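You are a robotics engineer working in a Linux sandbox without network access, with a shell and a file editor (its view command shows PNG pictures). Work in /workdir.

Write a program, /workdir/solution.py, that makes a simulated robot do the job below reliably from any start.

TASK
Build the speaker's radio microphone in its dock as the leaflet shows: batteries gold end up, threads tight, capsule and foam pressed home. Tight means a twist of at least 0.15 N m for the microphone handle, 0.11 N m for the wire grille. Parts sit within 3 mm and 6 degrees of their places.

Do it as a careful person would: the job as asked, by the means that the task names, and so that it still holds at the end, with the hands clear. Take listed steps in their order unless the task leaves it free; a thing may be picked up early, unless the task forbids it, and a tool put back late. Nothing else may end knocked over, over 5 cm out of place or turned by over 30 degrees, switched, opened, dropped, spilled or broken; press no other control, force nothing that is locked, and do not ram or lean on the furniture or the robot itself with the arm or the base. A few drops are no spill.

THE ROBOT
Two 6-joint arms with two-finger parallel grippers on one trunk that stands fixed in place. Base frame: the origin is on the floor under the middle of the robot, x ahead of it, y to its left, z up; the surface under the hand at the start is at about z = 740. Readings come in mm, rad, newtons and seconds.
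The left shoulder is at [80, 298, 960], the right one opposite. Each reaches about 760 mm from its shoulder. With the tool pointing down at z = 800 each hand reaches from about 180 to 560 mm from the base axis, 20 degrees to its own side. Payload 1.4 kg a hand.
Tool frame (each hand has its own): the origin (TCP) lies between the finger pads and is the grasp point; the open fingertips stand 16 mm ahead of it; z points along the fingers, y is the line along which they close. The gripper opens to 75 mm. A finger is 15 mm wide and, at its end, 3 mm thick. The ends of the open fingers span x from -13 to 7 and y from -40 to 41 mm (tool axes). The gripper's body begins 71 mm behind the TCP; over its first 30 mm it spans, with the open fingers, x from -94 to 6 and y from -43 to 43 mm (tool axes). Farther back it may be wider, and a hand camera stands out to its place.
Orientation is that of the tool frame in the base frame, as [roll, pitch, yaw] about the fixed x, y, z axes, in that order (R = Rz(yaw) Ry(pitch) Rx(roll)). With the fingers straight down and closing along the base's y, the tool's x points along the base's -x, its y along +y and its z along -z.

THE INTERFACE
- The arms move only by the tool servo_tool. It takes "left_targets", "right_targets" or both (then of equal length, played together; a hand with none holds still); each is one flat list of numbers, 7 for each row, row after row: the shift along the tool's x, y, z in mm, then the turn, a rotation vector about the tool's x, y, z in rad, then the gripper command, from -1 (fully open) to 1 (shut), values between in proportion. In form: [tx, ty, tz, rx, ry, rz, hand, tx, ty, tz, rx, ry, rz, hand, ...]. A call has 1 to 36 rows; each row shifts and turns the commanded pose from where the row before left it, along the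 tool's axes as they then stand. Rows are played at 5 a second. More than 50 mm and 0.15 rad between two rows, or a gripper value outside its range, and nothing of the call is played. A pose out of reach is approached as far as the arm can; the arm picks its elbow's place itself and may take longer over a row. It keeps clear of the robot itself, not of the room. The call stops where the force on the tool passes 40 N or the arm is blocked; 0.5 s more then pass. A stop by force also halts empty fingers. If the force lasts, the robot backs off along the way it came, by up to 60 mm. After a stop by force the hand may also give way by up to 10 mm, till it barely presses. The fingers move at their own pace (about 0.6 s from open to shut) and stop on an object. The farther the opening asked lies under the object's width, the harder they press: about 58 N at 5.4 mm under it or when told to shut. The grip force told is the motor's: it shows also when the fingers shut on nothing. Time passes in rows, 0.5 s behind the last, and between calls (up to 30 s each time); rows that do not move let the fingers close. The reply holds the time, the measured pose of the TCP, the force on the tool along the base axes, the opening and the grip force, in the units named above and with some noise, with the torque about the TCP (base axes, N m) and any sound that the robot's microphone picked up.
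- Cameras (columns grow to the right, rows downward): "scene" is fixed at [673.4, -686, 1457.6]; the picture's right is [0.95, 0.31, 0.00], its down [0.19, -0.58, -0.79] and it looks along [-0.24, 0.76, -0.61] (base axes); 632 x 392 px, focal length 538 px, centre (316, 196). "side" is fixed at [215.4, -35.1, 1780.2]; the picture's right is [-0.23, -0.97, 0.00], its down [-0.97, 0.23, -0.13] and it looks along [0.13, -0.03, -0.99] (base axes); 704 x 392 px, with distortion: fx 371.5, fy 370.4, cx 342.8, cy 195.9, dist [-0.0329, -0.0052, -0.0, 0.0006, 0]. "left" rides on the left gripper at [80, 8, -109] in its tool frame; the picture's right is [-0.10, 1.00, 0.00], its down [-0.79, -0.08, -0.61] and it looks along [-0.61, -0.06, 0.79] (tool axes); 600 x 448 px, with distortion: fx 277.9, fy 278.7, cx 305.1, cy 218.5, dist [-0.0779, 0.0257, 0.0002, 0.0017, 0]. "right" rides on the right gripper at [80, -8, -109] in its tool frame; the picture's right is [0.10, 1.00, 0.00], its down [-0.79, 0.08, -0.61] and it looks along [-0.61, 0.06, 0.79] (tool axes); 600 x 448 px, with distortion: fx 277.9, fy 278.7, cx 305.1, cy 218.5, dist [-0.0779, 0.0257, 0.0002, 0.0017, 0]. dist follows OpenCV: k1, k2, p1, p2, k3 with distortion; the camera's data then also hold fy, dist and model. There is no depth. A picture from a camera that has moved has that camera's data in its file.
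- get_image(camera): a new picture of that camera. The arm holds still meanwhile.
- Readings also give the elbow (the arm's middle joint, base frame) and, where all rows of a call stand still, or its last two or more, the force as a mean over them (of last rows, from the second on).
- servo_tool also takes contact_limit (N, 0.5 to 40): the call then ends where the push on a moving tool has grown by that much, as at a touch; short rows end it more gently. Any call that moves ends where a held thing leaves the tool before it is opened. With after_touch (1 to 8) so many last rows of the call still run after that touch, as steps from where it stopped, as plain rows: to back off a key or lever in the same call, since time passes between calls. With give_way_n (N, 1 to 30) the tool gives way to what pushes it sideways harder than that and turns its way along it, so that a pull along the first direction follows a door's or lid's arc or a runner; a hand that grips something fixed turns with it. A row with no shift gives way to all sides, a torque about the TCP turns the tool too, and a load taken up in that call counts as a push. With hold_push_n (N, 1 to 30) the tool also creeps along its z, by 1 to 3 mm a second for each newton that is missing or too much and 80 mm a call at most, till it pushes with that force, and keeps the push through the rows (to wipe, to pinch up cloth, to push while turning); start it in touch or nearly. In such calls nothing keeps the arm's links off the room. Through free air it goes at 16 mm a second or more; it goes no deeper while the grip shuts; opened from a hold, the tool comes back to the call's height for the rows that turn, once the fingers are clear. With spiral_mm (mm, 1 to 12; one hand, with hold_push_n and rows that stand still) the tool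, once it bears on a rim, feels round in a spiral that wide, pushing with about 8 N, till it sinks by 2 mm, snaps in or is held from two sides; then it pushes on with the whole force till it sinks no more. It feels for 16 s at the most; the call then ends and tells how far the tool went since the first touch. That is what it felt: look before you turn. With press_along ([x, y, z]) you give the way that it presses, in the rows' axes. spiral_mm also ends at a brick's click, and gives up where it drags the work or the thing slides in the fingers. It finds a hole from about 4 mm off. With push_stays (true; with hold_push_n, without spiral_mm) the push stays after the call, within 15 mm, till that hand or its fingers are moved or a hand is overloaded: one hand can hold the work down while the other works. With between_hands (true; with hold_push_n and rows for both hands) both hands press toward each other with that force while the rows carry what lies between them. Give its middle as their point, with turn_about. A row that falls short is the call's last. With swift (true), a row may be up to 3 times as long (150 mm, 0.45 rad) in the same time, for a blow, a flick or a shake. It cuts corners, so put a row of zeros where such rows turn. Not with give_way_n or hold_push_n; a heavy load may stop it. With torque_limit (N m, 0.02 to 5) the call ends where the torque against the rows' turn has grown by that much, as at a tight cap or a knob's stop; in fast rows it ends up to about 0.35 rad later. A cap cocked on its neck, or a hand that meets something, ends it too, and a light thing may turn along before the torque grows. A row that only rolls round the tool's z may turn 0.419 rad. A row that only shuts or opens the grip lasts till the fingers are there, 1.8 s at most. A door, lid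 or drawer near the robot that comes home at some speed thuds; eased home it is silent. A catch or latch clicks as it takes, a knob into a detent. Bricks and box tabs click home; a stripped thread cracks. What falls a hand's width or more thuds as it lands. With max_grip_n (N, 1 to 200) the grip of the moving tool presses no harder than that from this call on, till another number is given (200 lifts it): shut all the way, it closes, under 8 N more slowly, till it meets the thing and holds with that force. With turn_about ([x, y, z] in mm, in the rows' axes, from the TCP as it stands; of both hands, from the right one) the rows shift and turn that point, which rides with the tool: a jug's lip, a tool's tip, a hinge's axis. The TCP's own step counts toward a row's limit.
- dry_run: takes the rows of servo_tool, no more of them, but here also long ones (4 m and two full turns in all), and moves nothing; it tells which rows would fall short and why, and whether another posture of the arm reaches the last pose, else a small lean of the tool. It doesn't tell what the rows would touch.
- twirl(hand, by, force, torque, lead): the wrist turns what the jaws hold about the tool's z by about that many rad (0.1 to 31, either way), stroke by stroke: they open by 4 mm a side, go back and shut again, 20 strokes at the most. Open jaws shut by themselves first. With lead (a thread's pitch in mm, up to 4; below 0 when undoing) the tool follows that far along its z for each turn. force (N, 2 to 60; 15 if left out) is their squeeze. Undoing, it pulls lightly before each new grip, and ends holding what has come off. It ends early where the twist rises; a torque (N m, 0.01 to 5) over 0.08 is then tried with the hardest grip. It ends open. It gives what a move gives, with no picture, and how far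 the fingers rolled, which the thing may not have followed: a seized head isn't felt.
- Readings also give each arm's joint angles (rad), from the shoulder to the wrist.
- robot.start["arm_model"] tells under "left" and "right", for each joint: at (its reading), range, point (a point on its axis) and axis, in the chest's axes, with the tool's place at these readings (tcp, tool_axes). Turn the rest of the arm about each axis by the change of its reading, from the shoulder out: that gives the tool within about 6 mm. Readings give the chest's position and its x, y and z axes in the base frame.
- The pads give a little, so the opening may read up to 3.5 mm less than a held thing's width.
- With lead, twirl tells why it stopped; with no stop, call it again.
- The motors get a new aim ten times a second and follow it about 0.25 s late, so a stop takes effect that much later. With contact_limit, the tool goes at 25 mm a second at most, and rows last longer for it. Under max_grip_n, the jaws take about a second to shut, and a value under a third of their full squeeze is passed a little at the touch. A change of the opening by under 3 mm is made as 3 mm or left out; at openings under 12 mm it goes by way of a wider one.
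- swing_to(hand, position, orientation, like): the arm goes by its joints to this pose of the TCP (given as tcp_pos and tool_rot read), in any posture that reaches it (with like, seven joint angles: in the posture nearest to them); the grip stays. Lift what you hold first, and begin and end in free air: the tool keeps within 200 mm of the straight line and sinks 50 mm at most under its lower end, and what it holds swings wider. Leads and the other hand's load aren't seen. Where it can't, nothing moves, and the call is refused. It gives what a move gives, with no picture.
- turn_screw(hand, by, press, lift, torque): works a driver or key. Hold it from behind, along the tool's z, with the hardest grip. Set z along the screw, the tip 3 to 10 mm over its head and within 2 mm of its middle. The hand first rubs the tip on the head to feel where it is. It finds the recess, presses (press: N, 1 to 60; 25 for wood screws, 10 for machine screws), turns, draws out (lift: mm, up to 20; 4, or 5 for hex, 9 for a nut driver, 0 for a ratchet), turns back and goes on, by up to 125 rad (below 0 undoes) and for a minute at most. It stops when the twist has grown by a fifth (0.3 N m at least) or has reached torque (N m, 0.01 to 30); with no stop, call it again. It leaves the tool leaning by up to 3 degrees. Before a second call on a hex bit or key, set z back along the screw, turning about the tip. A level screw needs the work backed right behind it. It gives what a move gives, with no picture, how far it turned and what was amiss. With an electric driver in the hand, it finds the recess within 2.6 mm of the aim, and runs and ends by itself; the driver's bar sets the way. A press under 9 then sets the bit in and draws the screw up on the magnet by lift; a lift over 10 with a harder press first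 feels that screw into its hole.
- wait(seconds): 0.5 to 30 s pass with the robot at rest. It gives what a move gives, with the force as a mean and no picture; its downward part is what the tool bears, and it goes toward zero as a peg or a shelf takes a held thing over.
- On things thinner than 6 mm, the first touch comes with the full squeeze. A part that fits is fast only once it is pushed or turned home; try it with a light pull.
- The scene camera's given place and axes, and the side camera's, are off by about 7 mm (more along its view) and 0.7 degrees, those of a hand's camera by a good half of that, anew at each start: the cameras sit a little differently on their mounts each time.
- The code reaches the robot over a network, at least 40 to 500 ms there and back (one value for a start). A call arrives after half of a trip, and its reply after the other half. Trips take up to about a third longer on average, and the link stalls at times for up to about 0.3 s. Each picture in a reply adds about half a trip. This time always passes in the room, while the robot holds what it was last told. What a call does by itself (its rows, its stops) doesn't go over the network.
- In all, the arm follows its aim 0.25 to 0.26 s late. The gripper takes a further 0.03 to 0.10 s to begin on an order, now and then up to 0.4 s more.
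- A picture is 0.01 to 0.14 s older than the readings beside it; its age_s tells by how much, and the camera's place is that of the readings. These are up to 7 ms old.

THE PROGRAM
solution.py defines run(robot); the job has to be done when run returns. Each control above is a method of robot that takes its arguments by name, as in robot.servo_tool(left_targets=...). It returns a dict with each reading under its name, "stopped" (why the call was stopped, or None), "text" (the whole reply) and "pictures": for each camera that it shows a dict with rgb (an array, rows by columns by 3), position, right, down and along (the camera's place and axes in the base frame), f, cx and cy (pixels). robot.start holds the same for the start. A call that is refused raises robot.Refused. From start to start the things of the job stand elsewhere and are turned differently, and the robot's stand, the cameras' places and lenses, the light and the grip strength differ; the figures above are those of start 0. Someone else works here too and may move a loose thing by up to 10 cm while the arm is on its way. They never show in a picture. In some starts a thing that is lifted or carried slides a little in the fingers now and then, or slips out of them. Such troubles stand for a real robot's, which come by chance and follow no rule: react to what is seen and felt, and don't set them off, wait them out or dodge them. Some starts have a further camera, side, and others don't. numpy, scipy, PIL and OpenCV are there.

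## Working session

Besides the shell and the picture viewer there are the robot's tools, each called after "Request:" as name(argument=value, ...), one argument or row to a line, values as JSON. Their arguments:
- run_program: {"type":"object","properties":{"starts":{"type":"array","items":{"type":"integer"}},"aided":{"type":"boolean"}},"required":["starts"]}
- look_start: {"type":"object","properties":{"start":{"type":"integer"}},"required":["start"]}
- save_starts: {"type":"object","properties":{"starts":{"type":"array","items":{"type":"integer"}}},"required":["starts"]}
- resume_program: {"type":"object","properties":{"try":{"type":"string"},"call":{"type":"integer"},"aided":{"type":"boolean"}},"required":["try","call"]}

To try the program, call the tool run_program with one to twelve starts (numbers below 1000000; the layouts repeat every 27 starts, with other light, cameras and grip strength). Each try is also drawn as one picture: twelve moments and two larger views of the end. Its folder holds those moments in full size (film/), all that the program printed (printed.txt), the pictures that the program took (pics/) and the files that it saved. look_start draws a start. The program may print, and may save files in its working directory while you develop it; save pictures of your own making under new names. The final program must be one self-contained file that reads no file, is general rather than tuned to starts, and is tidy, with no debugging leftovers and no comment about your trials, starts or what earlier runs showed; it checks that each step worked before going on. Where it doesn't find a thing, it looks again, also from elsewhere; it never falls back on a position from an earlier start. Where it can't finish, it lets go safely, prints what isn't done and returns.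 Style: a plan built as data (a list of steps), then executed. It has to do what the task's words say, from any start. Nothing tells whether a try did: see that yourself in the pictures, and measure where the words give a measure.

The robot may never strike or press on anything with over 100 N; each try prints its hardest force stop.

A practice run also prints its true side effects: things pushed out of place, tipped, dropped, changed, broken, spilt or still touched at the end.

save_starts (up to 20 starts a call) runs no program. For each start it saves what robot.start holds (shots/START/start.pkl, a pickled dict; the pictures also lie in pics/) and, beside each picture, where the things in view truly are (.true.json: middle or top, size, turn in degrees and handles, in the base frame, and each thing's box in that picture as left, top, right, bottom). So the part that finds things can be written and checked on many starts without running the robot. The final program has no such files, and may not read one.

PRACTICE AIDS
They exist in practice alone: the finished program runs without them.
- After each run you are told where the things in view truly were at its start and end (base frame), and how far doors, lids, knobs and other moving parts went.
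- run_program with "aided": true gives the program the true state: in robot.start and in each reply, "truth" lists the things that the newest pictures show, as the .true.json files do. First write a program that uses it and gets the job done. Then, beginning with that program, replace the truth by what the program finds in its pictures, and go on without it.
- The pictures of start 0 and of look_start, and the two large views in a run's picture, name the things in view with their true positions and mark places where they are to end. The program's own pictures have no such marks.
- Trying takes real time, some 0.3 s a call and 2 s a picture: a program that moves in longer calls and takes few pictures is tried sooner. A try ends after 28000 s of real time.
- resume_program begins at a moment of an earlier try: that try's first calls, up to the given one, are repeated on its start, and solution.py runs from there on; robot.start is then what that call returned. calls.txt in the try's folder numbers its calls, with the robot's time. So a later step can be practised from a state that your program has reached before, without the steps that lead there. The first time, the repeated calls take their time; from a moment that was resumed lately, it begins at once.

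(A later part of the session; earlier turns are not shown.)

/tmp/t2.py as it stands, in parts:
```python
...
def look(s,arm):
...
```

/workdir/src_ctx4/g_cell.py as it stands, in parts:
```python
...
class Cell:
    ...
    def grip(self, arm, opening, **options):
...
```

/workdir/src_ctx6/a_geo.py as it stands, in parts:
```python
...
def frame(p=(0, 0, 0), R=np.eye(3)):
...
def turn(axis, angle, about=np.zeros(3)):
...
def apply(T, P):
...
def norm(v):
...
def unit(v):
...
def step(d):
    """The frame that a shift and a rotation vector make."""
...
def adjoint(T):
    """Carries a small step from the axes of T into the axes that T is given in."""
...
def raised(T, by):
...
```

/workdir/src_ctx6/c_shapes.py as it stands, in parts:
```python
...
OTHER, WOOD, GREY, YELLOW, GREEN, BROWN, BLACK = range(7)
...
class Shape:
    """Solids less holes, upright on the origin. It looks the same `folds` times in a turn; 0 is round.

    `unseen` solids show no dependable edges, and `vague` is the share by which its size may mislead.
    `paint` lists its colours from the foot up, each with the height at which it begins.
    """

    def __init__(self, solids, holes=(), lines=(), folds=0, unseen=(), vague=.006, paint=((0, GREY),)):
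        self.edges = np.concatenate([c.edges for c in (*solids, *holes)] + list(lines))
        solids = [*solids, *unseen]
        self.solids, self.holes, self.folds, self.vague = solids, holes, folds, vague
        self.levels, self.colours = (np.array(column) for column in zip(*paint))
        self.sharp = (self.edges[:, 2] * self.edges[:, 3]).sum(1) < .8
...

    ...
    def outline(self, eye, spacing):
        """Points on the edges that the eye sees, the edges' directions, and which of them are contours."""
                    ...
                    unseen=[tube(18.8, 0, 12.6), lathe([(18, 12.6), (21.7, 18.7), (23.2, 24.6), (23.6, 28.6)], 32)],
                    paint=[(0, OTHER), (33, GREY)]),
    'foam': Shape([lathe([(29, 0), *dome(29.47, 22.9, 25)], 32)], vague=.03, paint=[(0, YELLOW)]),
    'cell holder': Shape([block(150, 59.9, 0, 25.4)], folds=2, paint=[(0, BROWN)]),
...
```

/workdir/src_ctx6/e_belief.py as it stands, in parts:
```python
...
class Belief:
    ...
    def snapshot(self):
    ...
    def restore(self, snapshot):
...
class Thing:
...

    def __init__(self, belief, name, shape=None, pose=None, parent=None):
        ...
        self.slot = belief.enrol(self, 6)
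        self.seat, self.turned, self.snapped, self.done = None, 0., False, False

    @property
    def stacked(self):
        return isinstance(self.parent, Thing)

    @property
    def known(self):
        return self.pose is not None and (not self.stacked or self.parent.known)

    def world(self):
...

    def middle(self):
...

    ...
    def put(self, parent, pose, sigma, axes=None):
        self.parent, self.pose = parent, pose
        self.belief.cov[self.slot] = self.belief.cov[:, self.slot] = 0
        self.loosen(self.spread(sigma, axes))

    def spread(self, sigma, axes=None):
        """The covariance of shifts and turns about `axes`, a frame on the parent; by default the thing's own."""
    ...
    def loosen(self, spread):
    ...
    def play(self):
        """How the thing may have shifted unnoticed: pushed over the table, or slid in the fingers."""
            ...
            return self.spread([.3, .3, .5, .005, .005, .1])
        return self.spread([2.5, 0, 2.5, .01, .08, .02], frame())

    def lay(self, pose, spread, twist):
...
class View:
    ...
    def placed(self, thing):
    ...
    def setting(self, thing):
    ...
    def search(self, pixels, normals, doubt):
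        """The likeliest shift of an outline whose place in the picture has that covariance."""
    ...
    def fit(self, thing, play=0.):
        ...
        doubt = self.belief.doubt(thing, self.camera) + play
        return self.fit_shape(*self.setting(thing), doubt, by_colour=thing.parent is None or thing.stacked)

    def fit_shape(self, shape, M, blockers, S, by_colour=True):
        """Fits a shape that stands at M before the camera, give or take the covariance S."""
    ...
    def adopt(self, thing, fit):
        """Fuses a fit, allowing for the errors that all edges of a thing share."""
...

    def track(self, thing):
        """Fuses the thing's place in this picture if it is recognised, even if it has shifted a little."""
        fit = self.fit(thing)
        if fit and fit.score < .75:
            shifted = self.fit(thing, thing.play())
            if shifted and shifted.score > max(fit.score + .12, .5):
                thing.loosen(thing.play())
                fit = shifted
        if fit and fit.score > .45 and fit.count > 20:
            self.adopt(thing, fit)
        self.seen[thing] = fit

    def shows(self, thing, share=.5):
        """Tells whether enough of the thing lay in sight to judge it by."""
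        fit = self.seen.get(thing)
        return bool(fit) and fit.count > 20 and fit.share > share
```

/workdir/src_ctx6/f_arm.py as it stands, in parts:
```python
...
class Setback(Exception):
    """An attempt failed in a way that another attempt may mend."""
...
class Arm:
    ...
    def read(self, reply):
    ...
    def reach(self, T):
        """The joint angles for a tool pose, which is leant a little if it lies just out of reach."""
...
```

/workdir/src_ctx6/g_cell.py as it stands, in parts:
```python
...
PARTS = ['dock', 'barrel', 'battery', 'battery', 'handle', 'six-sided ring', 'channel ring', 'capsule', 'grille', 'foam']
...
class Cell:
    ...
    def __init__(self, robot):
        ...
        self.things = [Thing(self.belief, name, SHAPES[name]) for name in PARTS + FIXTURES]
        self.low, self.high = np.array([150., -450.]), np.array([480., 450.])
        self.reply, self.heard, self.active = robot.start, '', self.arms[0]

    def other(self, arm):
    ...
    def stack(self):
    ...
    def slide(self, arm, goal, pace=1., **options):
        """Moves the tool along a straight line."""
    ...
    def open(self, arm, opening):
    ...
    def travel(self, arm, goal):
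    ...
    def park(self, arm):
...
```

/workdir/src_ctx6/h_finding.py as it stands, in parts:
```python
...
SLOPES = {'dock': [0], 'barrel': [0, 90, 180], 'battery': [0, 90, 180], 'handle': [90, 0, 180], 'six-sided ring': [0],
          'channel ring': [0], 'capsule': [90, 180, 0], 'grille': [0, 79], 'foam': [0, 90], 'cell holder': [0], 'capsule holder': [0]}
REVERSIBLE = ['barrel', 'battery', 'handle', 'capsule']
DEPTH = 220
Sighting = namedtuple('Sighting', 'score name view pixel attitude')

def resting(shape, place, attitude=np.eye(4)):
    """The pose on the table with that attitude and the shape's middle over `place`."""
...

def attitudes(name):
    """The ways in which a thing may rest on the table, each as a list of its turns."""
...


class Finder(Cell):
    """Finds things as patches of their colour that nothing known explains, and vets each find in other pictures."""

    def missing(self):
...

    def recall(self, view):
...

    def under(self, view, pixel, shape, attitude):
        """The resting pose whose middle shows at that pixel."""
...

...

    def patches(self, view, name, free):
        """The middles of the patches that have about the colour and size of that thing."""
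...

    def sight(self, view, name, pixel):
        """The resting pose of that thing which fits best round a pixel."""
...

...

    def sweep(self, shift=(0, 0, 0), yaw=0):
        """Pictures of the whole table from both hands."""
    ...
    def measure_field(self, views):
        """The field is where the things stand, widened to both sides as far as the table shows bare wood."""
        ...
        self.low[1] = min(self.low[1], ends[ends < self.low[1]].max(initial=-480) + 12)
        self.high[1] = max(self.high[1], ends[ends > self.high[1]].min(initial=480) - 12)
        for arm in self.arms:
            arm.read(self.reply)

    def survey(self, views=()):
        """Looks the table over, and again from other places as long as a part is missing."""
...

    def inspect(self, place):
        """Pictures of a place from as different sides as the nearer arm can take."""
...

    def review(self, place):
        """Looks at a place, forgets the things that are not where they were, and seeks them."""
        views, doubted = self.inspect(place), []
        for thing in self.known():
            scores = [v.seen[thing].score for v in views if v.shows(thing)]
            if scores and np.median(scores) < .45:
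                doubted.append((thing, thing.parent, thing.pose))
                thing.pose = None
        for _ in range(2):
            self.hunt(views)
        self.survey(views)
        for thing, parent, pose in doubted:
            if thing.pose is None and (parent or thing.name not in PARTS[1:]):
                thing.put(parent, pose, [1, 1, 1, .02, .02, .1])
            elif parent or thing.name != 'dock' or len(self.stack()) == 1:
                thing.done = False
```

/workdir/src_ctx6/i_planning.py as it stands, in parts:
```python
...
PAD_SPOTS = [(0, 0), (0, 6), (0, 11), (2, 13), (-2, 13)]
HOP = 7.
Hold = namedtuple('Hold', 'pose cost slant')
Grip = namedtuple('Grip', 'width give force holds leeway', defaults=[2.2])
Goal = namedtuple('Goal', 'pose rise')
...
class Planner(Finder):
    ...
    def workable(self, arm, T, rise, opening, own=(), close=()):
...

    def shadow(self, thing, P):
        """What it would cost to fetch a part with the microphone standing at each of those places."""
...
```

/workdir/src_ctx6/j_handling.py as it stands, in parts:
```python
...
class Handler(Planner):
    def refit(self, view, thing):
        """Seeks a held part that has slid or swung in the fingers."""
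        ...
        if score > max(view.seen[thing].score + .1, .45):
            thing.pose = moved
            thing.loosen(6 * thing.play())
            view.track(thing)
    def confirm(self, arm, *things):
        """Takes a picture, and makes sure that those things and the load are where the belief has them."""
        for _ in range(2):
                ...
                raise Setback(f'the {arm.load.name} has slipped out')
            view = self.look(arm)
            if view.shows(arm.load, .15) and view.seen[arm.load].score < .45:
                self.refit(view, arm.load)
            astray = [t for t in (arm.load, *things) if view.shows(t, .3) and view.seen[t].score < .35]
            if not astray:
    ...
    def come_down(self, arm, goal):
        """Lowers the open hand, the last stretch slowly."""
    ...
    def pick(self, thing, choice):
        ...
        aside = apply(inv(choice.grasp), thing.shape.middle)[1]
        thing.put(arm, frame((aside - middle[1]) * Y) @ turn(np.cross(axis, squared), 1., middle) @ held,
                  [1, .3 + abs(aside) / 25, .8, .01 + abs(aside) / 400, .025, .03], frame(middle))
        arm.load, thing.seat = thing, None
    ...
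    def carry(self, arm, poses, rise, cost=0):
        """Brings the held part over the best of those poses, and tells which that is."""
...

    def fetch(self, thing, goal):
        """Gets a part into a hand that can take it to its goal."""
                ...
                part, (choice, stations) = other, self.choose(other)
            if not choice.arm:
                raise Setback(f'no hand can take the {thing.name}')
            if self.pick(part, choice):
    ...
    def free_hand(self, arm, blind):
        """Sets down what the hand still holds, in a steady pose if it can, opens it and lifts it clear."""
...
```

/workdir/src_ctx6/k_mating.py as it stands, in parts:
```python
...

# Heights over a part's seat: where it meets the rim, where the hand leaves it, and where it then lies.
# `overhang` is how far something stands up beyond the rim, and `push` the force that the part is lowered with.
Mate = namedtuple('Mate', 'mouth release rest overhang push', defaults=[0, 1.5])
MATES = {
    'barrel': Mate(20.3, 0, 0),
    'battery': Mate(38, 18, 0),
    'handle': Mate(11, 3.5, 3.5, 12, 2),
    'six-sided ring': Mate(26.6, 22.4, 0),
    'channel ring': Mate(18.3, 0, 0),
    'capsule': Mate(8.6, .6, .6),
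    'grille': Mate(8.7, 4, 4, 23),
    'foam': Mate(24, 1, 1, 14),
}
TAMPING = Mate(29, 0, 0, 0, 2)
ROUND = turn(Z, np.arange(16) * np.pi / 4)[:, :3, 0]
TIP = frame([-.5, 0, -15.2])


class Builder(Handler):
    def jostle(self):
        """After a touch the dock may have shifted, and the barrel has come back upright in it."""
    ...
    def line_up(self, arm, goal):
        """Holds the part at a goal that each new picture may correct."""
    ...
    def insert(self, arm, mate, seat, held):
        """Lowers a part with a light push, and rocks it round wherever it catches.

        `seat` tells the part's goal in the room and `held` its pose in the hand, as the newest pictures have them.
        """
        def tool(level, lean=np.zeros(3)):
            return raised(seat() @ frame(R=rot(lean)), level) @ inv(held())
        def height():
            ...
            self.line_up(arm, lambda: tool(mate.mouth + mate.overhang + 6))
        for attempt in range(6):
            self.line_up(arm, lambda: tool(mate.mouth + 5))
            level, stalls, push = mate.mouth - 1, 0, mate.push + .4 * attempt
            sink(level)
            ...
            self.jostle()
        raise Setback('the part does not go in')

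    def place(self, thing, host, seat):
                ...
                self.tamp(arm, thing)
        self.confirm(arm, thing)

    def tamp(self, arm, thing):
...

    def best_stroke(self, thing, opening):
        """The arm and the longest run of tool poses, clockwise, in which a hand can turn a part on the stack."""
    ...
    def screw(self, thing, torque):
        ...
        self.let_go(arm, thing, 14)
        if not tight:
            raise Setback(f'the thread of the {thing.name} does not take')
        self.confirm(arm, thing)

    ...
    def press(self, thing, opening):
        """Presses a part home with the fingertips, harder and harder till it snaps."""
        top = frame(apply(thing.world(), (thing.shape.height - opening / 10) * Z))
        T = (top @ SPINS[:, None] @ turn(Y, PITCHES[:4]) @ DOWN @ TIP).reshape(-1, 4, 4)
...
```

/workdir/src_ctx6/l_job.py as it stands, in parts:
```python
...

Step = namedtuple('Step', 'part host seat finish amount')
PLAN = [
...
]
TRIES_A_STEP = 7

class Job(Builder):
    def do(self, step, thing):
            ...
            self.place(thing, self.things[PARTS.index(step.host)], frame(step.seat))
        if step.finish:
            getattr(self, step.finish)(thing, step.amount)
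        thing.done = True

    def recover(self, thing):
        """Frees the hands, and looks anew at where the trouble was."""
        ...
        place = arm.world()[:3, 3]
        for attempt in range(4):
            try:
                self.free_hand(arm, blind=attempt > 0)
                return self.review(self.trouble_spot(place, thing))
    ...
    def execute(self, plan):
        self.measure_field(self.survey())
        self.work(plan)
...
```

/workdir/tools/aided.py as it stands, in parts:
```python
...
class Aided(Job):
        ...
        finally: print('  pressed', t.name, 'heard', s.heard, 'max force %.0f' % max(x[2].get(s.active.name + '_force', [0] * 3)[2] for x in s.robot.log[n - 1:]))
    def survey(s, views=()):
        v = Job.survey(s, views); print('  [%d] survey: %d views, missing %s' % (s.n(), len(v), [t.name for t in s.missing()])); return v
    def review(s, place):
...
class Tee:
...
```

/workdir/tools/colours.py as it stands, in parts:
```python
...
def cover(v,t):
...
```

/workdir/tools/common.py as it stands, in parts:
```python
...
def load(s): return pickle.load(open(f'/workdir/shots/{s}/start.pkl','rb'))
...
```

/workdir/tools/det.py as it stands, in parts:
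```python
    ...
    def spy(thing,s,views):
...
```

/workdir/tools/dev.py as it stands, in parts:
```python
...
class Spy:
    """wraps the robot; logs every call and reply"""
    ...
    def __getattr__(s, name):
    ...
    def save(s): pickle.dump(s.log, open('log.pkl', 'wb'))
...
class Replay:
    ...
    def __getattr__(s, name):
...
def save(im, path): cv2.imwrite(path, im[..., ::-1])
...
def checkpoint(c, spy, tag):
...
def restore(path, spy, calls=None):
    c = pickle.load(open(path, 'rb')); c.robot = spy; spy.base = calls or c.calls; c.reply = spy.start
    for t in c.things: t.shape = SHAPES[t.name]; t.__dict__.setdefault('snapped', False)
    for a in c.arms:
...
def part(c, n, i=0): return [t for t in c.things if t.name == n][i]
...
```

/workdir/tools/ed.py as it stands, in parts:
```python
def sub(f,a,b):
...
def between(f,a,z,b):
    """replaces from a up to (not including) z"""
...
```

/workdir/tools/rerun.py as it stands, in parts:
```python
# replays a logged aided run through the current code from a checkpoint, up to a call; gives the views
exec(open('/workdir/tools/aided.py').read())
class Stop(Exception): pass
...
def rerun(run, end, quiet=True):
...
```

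```bash
cd /workdir
python3 - <<'E'
exec(open('tools/ed.py').read())
f='src/c_shapes.py'
sub(f,'''    `paint` lists its colours from the foot up, each with the height at which it begins.
''','''    `paint` lists its colours from the foot up, each with the height at which it begins. A `ball` does not show its tilt.
''')
sub(f,'''vague=.006, paint=((0, GREY),)):''','''vague=.006, paint=((0, GREY),), ball=False):''')
sub(f,'''self.solids, self.holes, self.folds, self.vague = solids, holes, folds, vague''','''self.solids, self.holes, self.folds, self.vague, self.ball = solids, holes, folds, vague, ball''')
sub(f,'''paint=[(0, OTHER), (33, GREY)]),''','''paint=[(0, OTHER), (33, GREY)], ball=True),''')
sub(f,'''vague=.03, paint=[(0, YELLOW)]),''','''vague=.03, paint=[(0, YELLOW)], ball=True),''')

f='src/e_belief.py'
sub(f,'''        self.seat, self.turned, self.snapped, self.done = None, 0., False, False
''','''        self.seat, self.turned, self.snapped, self.done, self.sighted = None, 0., False, False, False
''')
sub(f,'''    @property
    def known(self):''','''    @property
    def held(self):
        return self.parent is not None and not self.stacked

    @property
    def known(self):''')
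sub(f,'''        self.parent, self.pose = parent, pose
        self.belief.cov''','''        self.parent, self.pose, self.sighted = parent, pose, False
        self.belief.cov''')
sub(f,'''        return self.spread([2.5, 0, 2.5, .01, .08, .02], frame())
''','''        up = self.parent.world()[2]
        return (self.spread(np.r_[1.5, 0, 1.5, np.multiply([.01, .08, .02], not self.shape.ball)], frame())
                + self.spread([0, 0, 2.5, 0, 0, 0], turn(Y, np.arctan2(up[0], up[2]))))
''')
sub(f,'''        return self.fit_shape(*self.setting(thing), doubt, by_colour=thing.parent is None or thing.stacked)''','''        return self.fit_shape(*self.setting(thing), doubt, by_colour=not thing.held)''')
between(f,'''    def track(self, thing):''','''    def shows(''','''    def track(self, thing):
        """Fuses the thing's place in this picture if it is recognised, even if it has shifted a little.

        A load looks the same in every picture, so it is news only the first time and when it has slid.
        """
        fit, news = self.fit(thing), not (thing.held and thing.sighted)
        if fit and fit.score < .75:
            shifted = self.fit(thing, thing.play())
            if shifted and shifted.score > max(fit.score + .12, .5):
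                thing.loosen(thing.play())
                fit, news = shifted, True
        if news and fit and fit.score > .45 and fit.count > 20:
            self.adopt(thing, fit)
            thing.sighted = True
        self.seen[thing] = fit

''')

f='src/j_handling.py'
sub(f,'''            thing.pose = moved
''','''            thing.pose, thing.sighted = moved, False
''')
sub(f,'''        """Takes a picture, and makes sure that those things and the load are where the belief has them."""''','''        """Takes a picture, and makes sure that those things and the load, unless squashed, are where they should be."""''')
sub(f,'''            view = self.look(arm)
            if view.shows(arm.load, .15) and view.seen[arm.load].score < .45:
                self.refit(view, arm.load)
            astray = [t for t in (arm.load, *things) if''','''            view, load = self.look(arm), arm.load if arm.load and arm.grip.give < 10 else None
            if view.shows(load, .15) and view.seen[load].score < .45 and not load.shape.ball:
                self.refit(view, load)
            astray = [t for t in (load, *things) if''')
sub(f,'''        thing.put(arm, frame((aside - middle[1]) * Y) @ turn(np.cross(axis, squared), 1., middle) @ held,
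                  [1, .3 + abs(aside) / 25, .8, .01 + abs(aside) / 400, .025, .03], frame(middle))''','''        swings = np.multiply([.01 + abs(aside) / 400, .025, .03], not thing.shape.ball)
        thing.put(arm, frame((aside - middle[1]) * Y) @ turn(np.cross(axis, squared), 1., middle) @ held,
                  [1, .3 + abs(aside) / 25, .8, *swings], frame(middle))''')
E
grep -n "ring" src/*.py | grep -v "^src/c_" | cut -c1-170
```

```text
src/e_belief.py:201:    def colouring(self, shape, M, blockers, pixels):
src/e_belief.py:237:        colour = self.colouring(shape, M @ step(d), blockers, line.pixels) if by_colour else 1
src/g_cell.py:3:PARTS = ['dock', 'barrel', 'battery', 'battery', 'handle', 'six-sided ring', 'channel ring', 'capsule', 'grille', 'foam']
src/h_finding.py:5:SLOPES = {'dock': [0], 'barrel': [0, 90, 180], 'battery': [0, 90, 180], 'handle': [90, 0, 180], 'six-sided ring': [0],
src/h_finding.py:6:          'channel ring': [0], 'capsule': [90, 180, 0], 'grille': [0, 79], 'foam': [0, 90], 'cell holder': [0], 'capsule holder': [0]}
src/i_planning.py:24:    """One fingertip in the bore, only half way down, so that the ring can start onto the neck."""
src/i_planning.py:35:    'six-sided ring': [Grip(8, 6, 10, by_wall(18), 1.2), Grip(44, 16, 4, across(5))],
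src/i_planning.py:36:    'channel ring': [Grip(39.7, 5, 15, across(5))],
src/i_planning.py:41:SLANTS = {'dock': .9, 'barrel': .7, 'battery': .7, 'handle': 1.6, 'six-sided ring': .3, 'channel ring': .6,
src/i_planning.py:69:    """Finds the hand and grasp that bring a part to its goal, by way of the table where no single grasp serves."""
src/j_handling.py:86:        """Brings the held part over the best of those poses, and tells which that is."""
src/k_mating.py:10:    'six-sided ring': Mate(26.6, 22.4, 0),
src/k_mating.py:11:    'channel ring': Mate(18.3, 0, 0),
src/k_mating.py:82:        if thing.name == 'six-sided ring' and apply(inv(thing.pose), [[-6, 0, 15.2], [6.6, 0, 15.2]])[:, 2].min() < 2.5:
src/k_mating.py:83:            raise Setback('a fingertip reaches too far into the ring')
src/k_mating.py:94:        if thing.name.endswith('ring'):
src/k_mating.py:101:        """Strokes a ring that hangs on the neck down to its seat, with a fingertip on either side."""
src/l_job.py:10:    Step('six-sided ring', 'handle', (0, 0, 78.2), None, None),
src/l_job.py:11:    Step('channel ring', 'handle', (0, 0, 87), None, None),
src/l_job.py:44:                print(f'While recovering, {setback}.')
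```

```bash
cd /workdir && cat > /tmp/t4.py <<'E'
import pickle,sys,numpy as np,glob
for f in sys.argv[1:]:
    try: log=pickle.load(open(f'runs/{f}/log.pkl','rb'))
    except Exception as e: print(f,e); continue
    for i,(n,k,r) in enumerate(log):
        if 'left the tool' in str(r.get('stopped')):
            a='left' if 'left hand' in r['stopped'] else 'right'
            j=max(j for j in range(i) if 'max_grip_n' in log[j][1]) if any('max_grip_n' in x[1] for x in log[:i]) else 0
            print(f,i,'grip call',j,'w',log[j][2][a+'_gripper_width'],'N',log[j][1].get('max_grip_n'),'dt %.1f'%(r['time']-log[j][2]['time']),'moved',np.round(np.subtract(r[a+'_tcp_pos'],log[j][2][a+'_tcp_pos'])),r.get('heard'))
    del log
E
python3 /tmp/t4.py 017_start16 025_start3 025_start4 027_start1 033_start6; grep -h "left the tool" runs/*/printed.txt | sort | uniq -c | head; grep -c "slipped out" runs/*/out.txt | grep -v ":0"
```

```text
017_start16 42 grip call 26 w 24.2 N 25 dt 20.9 moved [ -63. -160.  169.] None
025_start3 211 grip call 198 w 39.7 N 1 dt 24.0 moved [-143. -311.  194.] None
025_start4 184 grip call 181 w 42.2 N 1 dt 6.5 moved [ 289. -195.  376.] thud, thud
027_start1 217 grip call 214 w 38.2 N 58 dt 2.5 moved [ 2.  1. 51.] None
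033_start6 149 grip call 146 w 38.4 N 58 dt 3.8 moved [-55. -67.  94.] None
      1 Setback: the left arm was stopped: stopped in row 5 (left hand): the held thing left the tool; the commanded pose is now the measured one.
      1 Setback: the right arm was stopped: stopped in row 4 (right hand): the held thing left the tool; the commanded pose is now the measured one.
      1 Setback: the right arm was stopped: stopped in row 5 (right hand): the held thing left the tool; the commanded pose is now the measured one.
      1 While recovering, the right arm was stopped: stopped in row 1 (right hand): the held thing left the tool; the commanded pose is now the measured one.
runs/027_start1/out.txt:3
runs/033_start1/out.txt:1
runs/033_start2/out.txt:1
runs/033_start3/out.txt:1
```

```bash
cd /workdir && for f in 027_start1 033_start1 033_start2 033_start3; do echo $f; grep -B2 "slipped out" runs/$f/out.txt | cut -c1-150; done 2>&1 | head -40
```

```text
027_start1
  pick six-sided ring left cost 10.8 opening 66 direct False
  [321] l w65.9 six-sid:None six-sid:None    six-sided ring est [432.1 219.4 819.7] tilt 30.8 yaw 19 | true [587.0, 58.0, 744.0] tilt 0 yaw -88.0 z [7
Setback: the six-sided ring has slipped out.
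--
  pick six-sided ring left cost 10.8 opening 66 direct False
  [348] l w65.9 six-sid:None six-sid:None    six-sided ring est [429.8 217.4 822.4] tilt 30.6 yaw 19 | true [586.0, 60.0, 744.0] tilt 0 yaw -89.0 z [7
Setback: the six-sided ring has slipped out.
--
  pick six-sided ring right cost 2.0 opening 66 direct True
  [392] r w65.9 six-sid:None six-sid:None    six-sided ring est [397.8 -93.3 811.2] tilt 0.1 yaw -60 | true [403.0, -97.0, 744.0] tilt 0 yaw -135.0 z 
Setback: the six-sided ring has slipped out.
033_start1
  pick six-sided ring left cost 11.3 opening 64 direct False
  [212] l w64.4 six-sid:None six-sid:None    six-sided ring est [628.5  78.3 879.6] tilt 3.6 yaw 91 | true [678.0, 69.0, 744.0] tilt 180 yaw -100.0 z 
Setback: the six-sided ring has slipped out.
033_start2
  pick grille left cost 10.4 opening 67 direct False
  [426] l w67.1 grille:None grille:None    grille est [ 373.9  363.5 1100. ] tilt 106.9 yaw 50 | true [384.0, 190.0, 766.0] tilt 140 yaw 49.0 z [728.0
Setback: the grille has slipped out.
033_start3
  pick handle left cost 8.0 opening 58 direct True
  [169] l w58.0 handle:None handle:None    handle est [ 216.5  512.6 1079. ] tilt 53.6 yaw 52 | true [154.0, 583.0, 39.0] tilt 71 yaw 81.0 z [-2.0, 80
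Setback: the handle has slipped out.
```

```bash
cd /workdir && python3 - <<'E'
exec(open('tools/ed.py').read())
f='src/k_mating.py'
between(f,'# Heights over a part','ROUND = ','''# Heights over a part's seat: where it meets the rim, where the hand leaves it, and where it then lies.
# A `captive` part cannot fall off once it is at the rim, and `overhang` is how far something stands up into it there.
Mate = namedtuple('Mate', 'mouth release rest captive overhang push', defaults=[False, 0, 1.5])
MATES = {
    'barrel': Mate(20.3, 0, 0),
    'battery': Mate(38, 18, 0),
    'handle': Mate(11, 3.5, 3.5, True, 12, 2),
    'six-sided ring': Mate(26.6, 22.4, 0, True),
    'channel ring': Mate(18.3, 0, 0),
    'capsule': Mate(8.6, .6, .6),
    'grille': Mate(8.7, 4, 4, True, 23),
    'foam': Mate(24, 1, 1, True, 14),
}
TAMPING = Mate(29, 0, 0, push=2)
''')
sub(f,'''        `seat` tells the part's goal in the room and `held` its pose in the hand, as the newest pictures have them.
''','''        `seat` tells the part's goal in the room and `held` its pose in the hand, as the newest pictures have them.
        A captive part that seems to stay high is left to the next step, for its thread may have caught already.
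''')
sub(f,'''        for attempt in range(6):
            self.line_up(arm, lambda: tool(mate.mouth + 5))
            level, stalls, push = mate.mouth - 1, 0, mate.push + .4 * attempt''','''        for attempt in range(4):
            self.line_up(arm, lambda: tool(mate.mouth + 5))
            level, stalls, push = mate.mouth - 1, 0, mate.push + .6 * attempt''')
sub(f,'''        raise Setback('the part does not go in')
''','''        if not mate.captive or height() > mate.mouth + 5:
            raise Setback('the part does not go in')
''')
between(f,'''        if thing.name.endswith('ring'):''','''    def best_stroke''','''
    def check(self, thing):
        self.confirm(self.active, thing)

    def hover(self, thing, level, opening, rise):
        """Brings a hand over a part on the stack; tells which, and its pose with the fingertips at that level of the part."""
        T = frame(apply(thing.world(), level * Z)) @ SPINS[:, None] @ turn(Y, PITCHES[:4]) @ DOWN @ TIP
        T = T.reshape(-1, 4, 4)
        costs = [self.workable(arm, T, rise, opening, self.stack()) + 25 * (1 + T[:, 2, 2])
                 + .3 * norm(np.nan_to_num(arm.ik(T)) - arm.q) for arm in self.arms]
        a, i = np.unravel_index(np.argmin(costs), np.shape(costs))
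        if not np.isfinite(costs[a][i]):
            raise Setback(f'no hand can press on the {thing.name}')
        arm, touch = self.arms[a], inv(thing.world()) @ T[i]
        self.park(self.other(arm))
        arm.opening = opening
        self.travel(arm, arm.reach(raised(T[i], rise)))
        return arm, touch

    def tamp(self, thing, opening):
        """Sees that a ring has slid down the neck; if it hangs, a fingertip on either side strokes it down."""
        for attempt in range(3):
            if attempt:
                arm, touch = self.hover(thing, thing.shape.height, opening, 48)
                self.insert(arm, TAMPING, thing.world, lambda: inv(touch))
                self.jostle()
                self.slide(arm, raised(arm.world(), 45), .45)
            view = self.look(self.active)
            if view.shows(thing, .2) and view.seen[thing].score > .5:
                return
        raise Setback(f'the {thing.name} does not come to its seat')

''')
sub(f,'''        if not tight:
            raise Setback''','''        if not tight:
            thing.seat = None
            raise Setback''')
between(f,'''        top = frame(apply(thing.world(), (thing.shape.height - opening / 10) * Z))''','''        self.confirm(arm, thing)
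        touch = thing.world() @ touch''','''        arm, touch = self.hover(thing, thing.shape.height - opening / 10, opening, 25)
''')

f='src/l_job.py'
between(f,"Step = namedtuple","TRIES_A_STEP","""# Each part goes to its seat on the host; then the named method sees it home, with those settings.
Step = namedtuple('Step', 'part host seat finish settings', defaults=[{}])
PLAN = [
    Step('dock', None, None, 'check'),
    Step('barrel', 'dock', (0, 0, 9.3), 'check'),
    Step('battery', 'barrel', (-7.98, 0, 39), 'check'),
    Step('battery', 'barrel', (7.98, 0, 39), 'check'),
    Step('handle', 'barrel', (0, 0, 65.8), 'screw', {'torque': .35}),
    Step('six-sided ring', 'handle', (0, 0, 78.2), 'tamp', {'opening': 35}),
    Step('channel ring', 'handle', (0, 0, 87), 'tamp', {'opening': 35}),
    Step('capsule', 'handle', (0, 0, 96.6), 'press', {'opening': 4}),
    Step('grille', 'handle', (0, 0, 96), 'screw', {'torque': .3}),
    Step('foam', 'grille', (0, 0, 13.5), 'press', {'opening': 22}),
]
""")
sub(f,'''        if step.finish:
            getattr(self, step.finish)(thing, step.amount)
''','''        getattr(self, step.finish)(thing, **step.settings)
''')
E
sed -n '/def screw/,/def stroke/p' src/k_mating.py | head -5
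```

```text
    def screw(self, thing, torque):
        """Runs a part down its thread stroke by stroke, then tightens it in small steps till the wrist feels the torque."""
        grip = GRIPS[thing.name][0]._replace(force=58)
        opening = grip.width + 14
        arm, stroke = self.best_stroke(thing, opening)
```

```bash
cd /workdir && python3 - <<'E'
exec(open('tools/ed.py').read())
sub('src/k_mating.py',"'channel ring': Mate(18.3, 0, 0),","'channel ring': Mate(18.3, 0, 0, True),")
f='src/h_finding.py'
sub(f,"Sighting = namedtuple('Sighting', 'score name view pixel attitude')","Sighting = namedtuple('Sighting', 'score name view pixel attitude level')")
between(f,'def attitudes(name):','class Finder','''def attitudes(name, perched):
    """The ways in which a thing may rest on the table or on something else, each as a list of its turns."""
    shape = SHAPES[name]
    for slope in np.radians(range(0, 181 if shape.height > 10 else 91, 18) if perched else SLOPES[name]):
        if np.sin(slope) < .01:
            yield turn(Z, np.radians(np.arange(0, 360 / shape.folds, 12) if shape.folds else [0])) @ turn(Y, slope)
        else:
            rolls = turn(Z, np.arange(4) * np.pi / 2 / shape.folds if shape.folds else [0])
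            yield (SPINS[:, None] @ turn(Y, slope) @ rolls).reshape(-1, 4, 4)


''')
between(f,'    def under(self','    def patches(','''    def under(self, view, pixel, shape, attitude, level=None):
        """The pose whose middle shows at that pixel, resting on the table or with the middle at that level."""
        C = view.camera.world()
        ray = C[:3, :3] @ view.picture.ray(pixel)
        lowest = apply(resting(shape, (0, 0), attitude), shape.middle)[2]
        lift = max(level - lowest, 0) if level else 0
        return raised(resting(shape, C[:3, 3] + ray * (lowest + lift - C[2, 3]) / min(ray[2], -.05), attitude), lift)

    def explained(self, view, bodies):
        """The pixels that those bodies cover."""
        mask = np.zeros(view.picture.classes.shape, np.uint8)
        for body in bodies:
            for solid in body.shape.solids if body.known else ():
                P = apply(view.placed(body), solid.points)
                P = P[P[:, 2] > .5 * norm(P[:, :2])]
                if len(P) > 2:
                    cv2.fillConvexPoly(mask, cv2.convexHull(np.round(view.picture.pixel(P)).astype(np.int32)), 1)
        return cv2.dilate(mask, np.ones((5, 5), np.uint8)) > 0

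''')
between(f,'    def sight(self','    def sweep(','''    def sight(self, view, name, pixel, level=None):
        """The pose of that thing which fits best round a pixel."""
        shape, to_camera, found = SHAPES[name], inv(view.camera.world()), []
        sigma = [3, 3, 10, .15, .15, .15] if level else [3, 3, 5, .05, .05, .15]
        for rank, turns in enumerate(attitudes(name, level)):
            W = self.under(view, pixel, shape, turns[0], level)
            blockers, middle, tries = view.blockers(shape, to_camera @ W), apply(W, shape.middle), []
            reach = int(min(3 + .35 * shape.size * view.picture.focal[0] / apply(to_camera, middle)[2], 25))
            for attitude in turns:
                line = view.outline(shape, to_camera @ frame(middle) @ attitude @ frame(-shape.middle), blockers, 4)
                if line and line.share > .5:
                    tries.append((*view.search(line.pixels, line.normals, (reach / 3.5) ** 2 * np.eye(2)), attitude))
            for shift, _, attitude in sorted(tries, key=lambda t: -t[1])[:3]:
                W = self.under(view, pixel + shift, shape, attitude, level)
                A = adjoint(inv(W) @ frame(apply(W, shape.middle)))
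                fit = view.fit_shape(shape, to_camera @ W, blockers, A * np.square(sigma) @ A.T)
                if fit and fit.count > 20:
                    W = W @ step(fit.step)
                    found.append(Sighting(fit.score * fit.share ** .5 * (1 if level else .93 ** rank), name, view,
                                          view.picture.pixel(apply(to_camera @ W, shape.middle)),
                                          frame(R=W[:3, :3]) if level else attitude, level))
        return max(found, key=lambda s: s.score, default=None)

    def vet(self, thing, sighting, views):
        """Takes a sighting into the belief, whichever way round fits better, if most pictures bear it out."""
        before, view = self.belief.snapshot(), sighting.view
        best, best_score = before, 0
        for attitude in (sighting.attitude, sighting.attitude @ DOWN)[:1 + (thing.name in REVERSIBLE)]:
            self.belief.restore(before)
            self.recall(view)
            thing.lay(self.under(view, sighting.pixel, thing.shape, attitude, sighting.level), 60, .2)
            if sighting.level:
                thing.loosen(thing.spread([0, 0, 8, .15, .15, 0], frame(thing.middle())))
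            view.pin(thing, sighting.pixel, 2)
            scores = []
            for other in sorted(views, key=lambda v: (v.camera is not view.camera, norm(v.reading - view.reading))):
                self.recall(other)
                other.track(thing)
                if other.shows(thing):
                    scores.append(other.seen[thing].score)
            if np.sum(np.array(scores) > .5) >= max(2, .55 * len(scores)) and np.mean(scores) > best_score:
                best, best_score = self.belief.snapshot(), np.mean(scores)
        self.belief.restore(best)

    def hunt(self, views):
        """Looks on the table for all missing things in those pictures."""
        sightings = []
        for view in views:
            self.recall(view)
            free = ~self.explained(view, view.bodies)
            for name in dict.fromkeys(t.name for t in self.missing()):
                sightings += [self.sight(view, name, pixel) for pixel in self.patches(view, name, free)]
        vetted = []
        for s in sorted((s for s in sightings if s and s.score > .4), key=lambda s: -s.score):
            thing = next((t for t in self.missing() if t.name == s.name), None)
            if thing and vetted.count(thing) < 6:
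                self.recall(s.view)
                middles = [apply(s.view.placed(t), t.shape.middle) for t in self.known()]
                if all(norm(np.cross(m, unit(s.view.picture.ray(s.pixel)))) > 12 for m in middles):
                    vetted.append(thing)
                    self.vet(thing, s, views)
        self.return_to_now()

    def hunt_perched(self, views, thing):
        """Looks for a part that leans or lies on something, where the lines of sight to patches of its colour meet."""
        lines, places, colours = [], [], set(thing.shape.colours) - {OTHER}
        for view in views:
            self.recall(view)
            C, free = view.camera.world(), ~self.explained(view, [b for b in view.bodies if colours & set(b.shape.colours)])
            lines += [(view, pixel, C[:3, 3], unit(C[:3, :3] @ view.picture.ray(pixel)))
                      for pixel in self.patches(view, thing.name, free)]
        for view, pixel, eye, ray in lines:
            P = eye + np.outer((TABLE + np.arange(4, 220, 3) - eye[2]) / min(ray[2], -.05), ray)
            support = sum(np.exp(-(2 * norm(np.cross(P - e, r)) / thing.shape.size) ** 2) for _, _, e, r in lines)
            support *= np.min([t.shape.gap(apply(inv(t.world()), P)) for t in self.known()], 0) < thing.shape.size + 5
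            places.append((support.max(), view, pixel, P[support.argmax(), 2]))
        for support, view, pixel, level in sorted(places, key=lambda p: -p[0])[:5]:
            if support > 1.3 and thing.pose is None:
                self.recall(view)
                sighting = self.sight(view, thing.name, pixel, level)
                if sighting and sighting.score > .4:
                    self.vet(thing, sighting, views)
        self.return_to_now()

''')
sub(f,'''    def under(self''','''    def return_to_now(self):
        for arm in self.arms:
            arm.read(self.reply)

    def under(self''')
sub(f,'''        self.high[1] = max(self.high[1], ends[ends > self.high[1]].min(initial=480) - 12)
        for arm in self.arms:
            arm.read(self.reply)
''','''        self.high[1] = max(self.high[1], ends[ends > self.high[1]].min(initial=480) - 12)
        self.return_to_now()
''')
between(f,'    def survey(self','    def inspect(','''    def seek(self, views, perched):
        for _ in range(2):
            self.hunt(views)
        for thing in self.missing() if perched else ():
            if thing.name in PARTS[1:]:
                self.hunt_perched(views, thing)

    def survey(self, wanted, views=()):
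        """Looks the table over, and again from other places as long as one of those things is missing."""
        found = list(views)
        for shift, yaw in (((0, 0, 0), 0), ((25, 40, -15), 30), ((25, -40, -15), -25)):
            if any(thing.pose is None for thing in wanted):
                found += self.sweep(shift, yaw)
                self.seek(found[-24:], perched=bool(views))
        return found

''')
between(f,'    def review(self',None,'''    def review(self, place):
        """Looks at a place, forgets the things that are not where they were, and seeks them.

        What sits on a forgotten thing is taken to have gone with it. A joined part counts as loose again only if it
        turns up well away from its seat or, while it is not yet fast, askew.
        """
        views, doubted = self.inspect(place), []
        for thing in self.known():
            scores = [v.seen[thing].score for v in views if v.shows(thing)]
            if thing.known and scores and np.median(scores) < .45:
                doubted.append((thing, thing.parent, thing.pose, thing.world()))
                thing.pose = None
        self.seek(views, perched=True)
        self.survey([t for t in self.missing() if t.name in PARTS and not (t.stacked and t.done)], views)
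        for thing, parent, pose, before in doubted:
            if thing.pose is None:
                unmoved = parent or thing.name not in PARTS[1:]
            else:
                moved = norm(thing.middle() - apply(before, thing.shape.middle))
                askew = moved > 4 or abs(thing.world()[:3, 2] @ before[:3, 2]) < .985
                unmoved = parent and moved < 20 and (thing.done or thing.turned or thing.snapped or not askew)
            if unmoved:
                thing.put(parent, pose, [1, 1, 1, .02, .02, .1])
            elif parent or len(self.stack()) == 1:
                thing.done = False
        for thing in self.things:
            thing.done &= not thing.stacked or thing.parent.done
''')
sub('src/l_job.py','self.measure_field(self.survey())','self.measure_field(self.survey(self.things[:len(PARTS)]))')
sub('tools/aided.py','''def survey(s, views=()):
        v = Job.survey(s, views);''','''def survey(s, wanted, views=()):
        v = Job.survey(s, wanted, views);''')

f='src/i_planning.py'
sub(f,'''    def shadow(self''','''    def leeway(self, thing, shift=np.zeros(3)):
        """The gap that a part would have to the other things if it were shifted."""
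        P = apply(thing.world(), thing.shape.skin) + shift
        return min(t.shape.gap(apply(inv(t.world()), P)).min() for t in self.known() if t is not thing)

    def best_shove(self, thing):
        """The arm, its first pose and the stroke with which shut fingertips push a part into the open."""
        middle, top = thing.middle(), apply(thing.world(), thing.shape.skin)[:, 2].max()
        turns = (SPINS[::2, None] @ turn(Y, np.radians([0, -20, -40])) @ DOWN @ SPINS[::6, None, None] @ TIP).reshape(-1, 4, 4)
        best, best_cost = None, 40
        for way in SPINS[:, :3, 0]:
            end = (middle + SHOVE * way)[:2]
            if self.leeway(thing, 10 * way) > self.leeway(thing) - 2 and (end > self.low).all() and (end < self.high).all():
                gain = min(self.leeway(thing, SHOVE * way), 25)
                for level in (middle[2] - 2, max(top - 8, middle[2])):
                    line = np.r_[middle[:2], level] - np.outer(np.arange(80), way)
                    T = frame(line[(thing.shape.gap(apply(inv(thing.world()), line)) > 10).argmax()]) @ turns
                    for arm in self.arms:
                        cost = self.workable(arm, T, 45, 0) - gain
                        if cost.min() < best_cost:
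                            cost += self.workable(arm, frame((SHOVE + 5) * way) @ T, 45, 0, [thing])
                            if cost.min() < best_cost:
                                best, best_cost = (arm, T[cost.argmin()], (SHOVE + 5) * way), cost.min()
        return best

    def shadow(self''')
sub(f,"HOP = 7.\n","HOP, SHOVE = 7., 35.\nTIP = frame([-.5, 0, -15.2])\n")
sub('src/k_mating.py',"TIP = frame([-.5, 0, -15.2])\n","")

f='src/j_handling.py'
sub(f,'''    def fetch(self''','''    def shove(self, thing):
        """Pushes a part that lies hemmed in out into the open, if it can."""
        low = not thing.parent and thing.middle()[2] < TABLE + 55
        if low and self.leeway(thing) < 12 and (shove := self.best_shove(thing)):
            arm, first, stroke = shove
            self.park(self.other(arm))
            arm.opening = 0
            self.travel(arm, arm.reach(raised(first, 45)))
            self.confirm(arm, thing)
            self.come_down(arm, first)
            self.slide(arm, frame(stroke) @ first, .12, free=False)
            thing.pose = None
            raise Setback(f'the {thing.name} had to be pushed clear')

    def fetch(self''')
sub(f,'''            if not choice.arm:
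''','''            if choice.cost > 3.5 * HOP:
                self.shove(thing)
            if not choice.arm:
''')
E
cat > /tmp/t13.py <<'E'
exec(open('/workdir/tools/rerun.py').read())
import glob
f=sorted(glob.glob('runs/033_start6/cp_*'),key=lambda f:int(f.split('_')[-1][:-4]))[-1]
c=pickle.load(open(f,'rb'))
for t in c.things: t.shape=SHAPES[t.name]
h=part(c,'handle'); print(h.middle(),h.pose[:3,2],part(c,'cell holder').middle(),c.leeway(h))
t=time.time(); s=c.best_shove(h); print(time.time()-t); print(s and (s[0].name,s[1],apply(s[1],[0,0,15.2]),s[2]))
E
python3 /tmp/t13.py; cat tools/det.py | head -20
```

```text
[499.3 160.5 759.1] [-0.1 -1.   0. ] [446.5 154.9 752.4] 0.9548596754468583
0.7232272624969482
('left', array([[ -0.5,   0.9,   0. , 470.6],
       [  0.9,   0.5,  -0. , 131. ],
       [ -0. ,   0. ,  -1. , 785.4],
       [  0. ,   0. ,   0. ,   1. ]]), array([470.6, 131. , 770.2]), array([28.3, 28.3,  0. ]))
# offline detection on the survey part of logs
exec(open('/workdir/tools/dev.py').read())
def survey_views(path):
    R=Replay(path+'/log.pkl'); c=Finder(R); views=[]; truth=[]
    for i,(n,k,r) in enumerate(R.log[1:],1):
        truth+=r.get('truth') or []
        if n=='get_image':
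            R.i=i-1; a=c.arms[k['camera']=='right']
            if i+1<len(R.log) and R.log[i+1][0]=='wait': continue
            a.has_crept=lambda d:False; views.append(c.look(a))
            if len(views)==12: break
        else:
            c.reply=r
            for a in c.arms: a.read(r)
    return c,views,truth
if __name__=='__main__':
  for path in sys.argv[1:]:
    c,views,truth=survey_views(path); t0=time.process_time(); log=[]
    vet=c.vet
    def spy(thing,s,views):
```

```bash
cd /workdir && python3 - <<'E'
exec(open('tools/ed.py').read())
f='src/h_finding.py'
sub(f,'def survey(self, wanted, views=()):','def survey(self, wanted, views=(), perched=False):')
sub(f,'perched=bool(views))','perched)')
sub(f,'np.median(scores) < .45:','np.median(scores) < (.25 if thing.stacked and thing.done else .45):')
sub(f,"self.survey([t for t in self.missing() if t.name in PARTS and not (t.stacked and t.done)], views)","self.survey(self.parts, views, perched=True)")
sub(f,'''        self.belief.restore(best)
''','''        self.belief.restore(best)
''')
sub(f,"best, best_score = before, 0\n","best, best_score = before, .55 if sighting.level else 0\n")
sub('src/l_job.py','self.things[:len(PARTS)]','self.parts')
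sub('src/g_cell.py','''        self.low, self.high = np''','''        self.dock, self.parts = self.things[0], self.things[:len(PARTS)]
        self.low, self.high = np''')
sub('tools/aided.py','''def survey(s, wanted, views=()):
        v = Job.survey(s, wanted, views);''','''def survey(s, *a, **k):
        v = Job.survey(s, *a, **k);''')
sub('src/i_planning.py',"gain = min(self.leeway(thing, SHOVE * way), 25)","gain = min(self.leeway(thing, SHOVE * way), 25) - 8 * abs(way @ thing.world()[:3, 2])")
sub('tools/dev.py',"t.__dict__.setdefault('snapped', False)","t.__dict__.setdefault('snapped', False); t.__dict__.setdefault('sighted', False)")
sub('tools/dev.py',"    for a in c.arms:\n        a.__dict__","    c.dock, c.parts = c.things[0], c.things[:10]\n    for a in c.arms:\n        a.__dict__")
E
sed -i 's/self\.things\[0\]\([]),]\)/self.dock\1/g' src/[h-l]_*.py; grep -n "things\[0\]\|self.dock" src/*.py | cut -c1-150
cat > tools/drops.py <<'E'
# practice of the recovery: lets parts fall on purpose
exec(open('/workdir/tools/aided.py').read())
class Dropper(Spy):
    fuse = None
    def servo_tool(s, **k):
        call = Spy.__getattr__(s, 'servo_tool'); key = next(x for x in k if x.endswith('_targets')); R = np.reshape(k[key], (-1, 7))
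        if s.fuse is None or R[0, 6] < .99: return call(**k)
        run = np.cumsum(norm(R[:, :3]))
        if run[-1] < s.fuse: s.fuse -= run[-1]; return call(**k)
        i = int(np.searchsorted(run, s.fuse)); s.fuse = None; R = R[:i + 2].copy(); w = next(r for _, _, r in s.log[::-1] if 'left_force' in r)[key[:-8] + '_gripper_width']
        R[i:, 6] = max(1 - 2 * (w + 8) / 75, -1); r = call(**{key: R.ravel().tolist()}); s.fell = r[key[:-8] + '_tcp_pos']
        r = dict(call(**{key: [0, 0, 0, 0, 0, 0, 1]})); r['stopped'] = 'the held thing left the tool'; return r
LEVEL = {'barrel': 9, 'battery': 66, 'handle': 79, 'six-sided ring': 176, 'channel ring': 162, 'capsule': 172, 'grille': 175, 'foam': 186}
class Drops(Aided):
    def pick(s, thing, c):
        s.trail += c.arm.name[0] + ('' if c.direct else '*') + '%.0f ' % c.cost
        if c.direct and s.dist: s.robot.fuse = s.dist
        try: return Aided.pick(s, thing, c)
        finally:
            if not c.arm.load: s.robot.fuse = None
    def drill(s, rng, names):
        s.dist, s.trail = 0, ''
        s.measure_field(s.survey(s.parts)); s.do(PLAN[0], s.dock)
        for i in names:
            t = s.things[i]
            for cycle in range(3):
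                s.dist = (rng.uniform(15, 120) if rng.random() < .65 else rng.uniform(120, 330)) * (cycle < 2); s.trail = ''; s.robot.fell = None; n0 = s.n()
                for attempt in range(4):
                    s.view = None; checkpoint(s, s.robot, str(s.n()))
                    try:
                        if not t.known: s.trail += 'UNKNOWN '; break
                        goal = raised(s.dock.world(), LEVEL[t.name]); arm = s.fetch(t, Goal(goal, 40))
                        if s.dist: s.carry(arm, goal @ SPINS, 40)
                        s.robot.fuse = None; s.free_hand(arm, False); s.trail += 'OK'; break
                    except Setback as e:
                        s.robot.fuse = None; print('setback', e)
                        if s.robot.fell is None: s.trail += '<%s> ' % str(e)[:60]
                        m = s.n(); c0 = time.process_time(); s.recover(t); s.trail += 'rec%d/%.0fs ' % (s.n() - m, time.process_time() - c0)
                        if s.robot.fell is not None: break
                x = min(s.robot.T[t.name], key=lambda x: norm(x['centre'] - t.middle()) if t.known else 0); d = min(s.robot.T['dock'], key=lambda x: 0)['centre'] - s.dock.middle()
                est = 'err %s t%.0f' % (np.round(t.middle() + d - x['centre']), np.degrees(np.arccos(np.clip(t.world()[2, 2], -1, 1)))) if t.known else 'MISSING'
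                print('CYCLE [%d] %s d%.0f h%s | %s | true %s t%s %s' % (n0, t.name[:7], s.dist, s.robot.fell and round(s.robot.fell[2] - 740), s.trail, [int(v) for v in x['centre']], x['tilt'], est))
                if not t.known or x['centre'][2] < 700: t.pose = None; s.parts = [p for p in s.parts if p is not t]; break
mic.Drops = Drops; Drops.__module__ = 'mic'
def run(robot):
    sys.stdout = Tee(); spy = Dropper(robot); c = Drops(spy); rng = np.random.default_rng(int(abs(robot.start['left_tcp_pos'][0]) * 10))
    try: c.drill(rng, rng.permutation([1, 2, 4, 5, 6, 7, 8, 9]))
    except Exception: print('Traceback ' + traceback.format_exc()[-900:])
    finally: spy.save(); print('calls', len(spy.log))
E
echo "exec(open('/workdir/tools/drops.py').read())" > solution.py; python3 tools/det.py runs/035_start7 | tail -3 | cut -c1-300
```

```text
src/g_cell.py:15:        self.dock, self.parts = self.things[0], self.things[:len(PARTS)]
src/i_planning.py:234:                cost = cost.ravel()[fine] + self.crowding(arm, poses, 40, grasp.opening, [thing, self.dock])
src/k_mating.py:34:            self.confirm(arm, self.dock)
src/k_mating.py:87:        self.confirm(arm, self.dock)
035_start7 35s foa0.96 bat0.95 bat0.95 cha0.93 gri0.91 bar0.88 Hca0.86 doc0.80 six0.80 cap0.77 han0.71 Hce0.69 | off [-7.4  0.2] field [ -97. -455.] [251. 223.] 
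```

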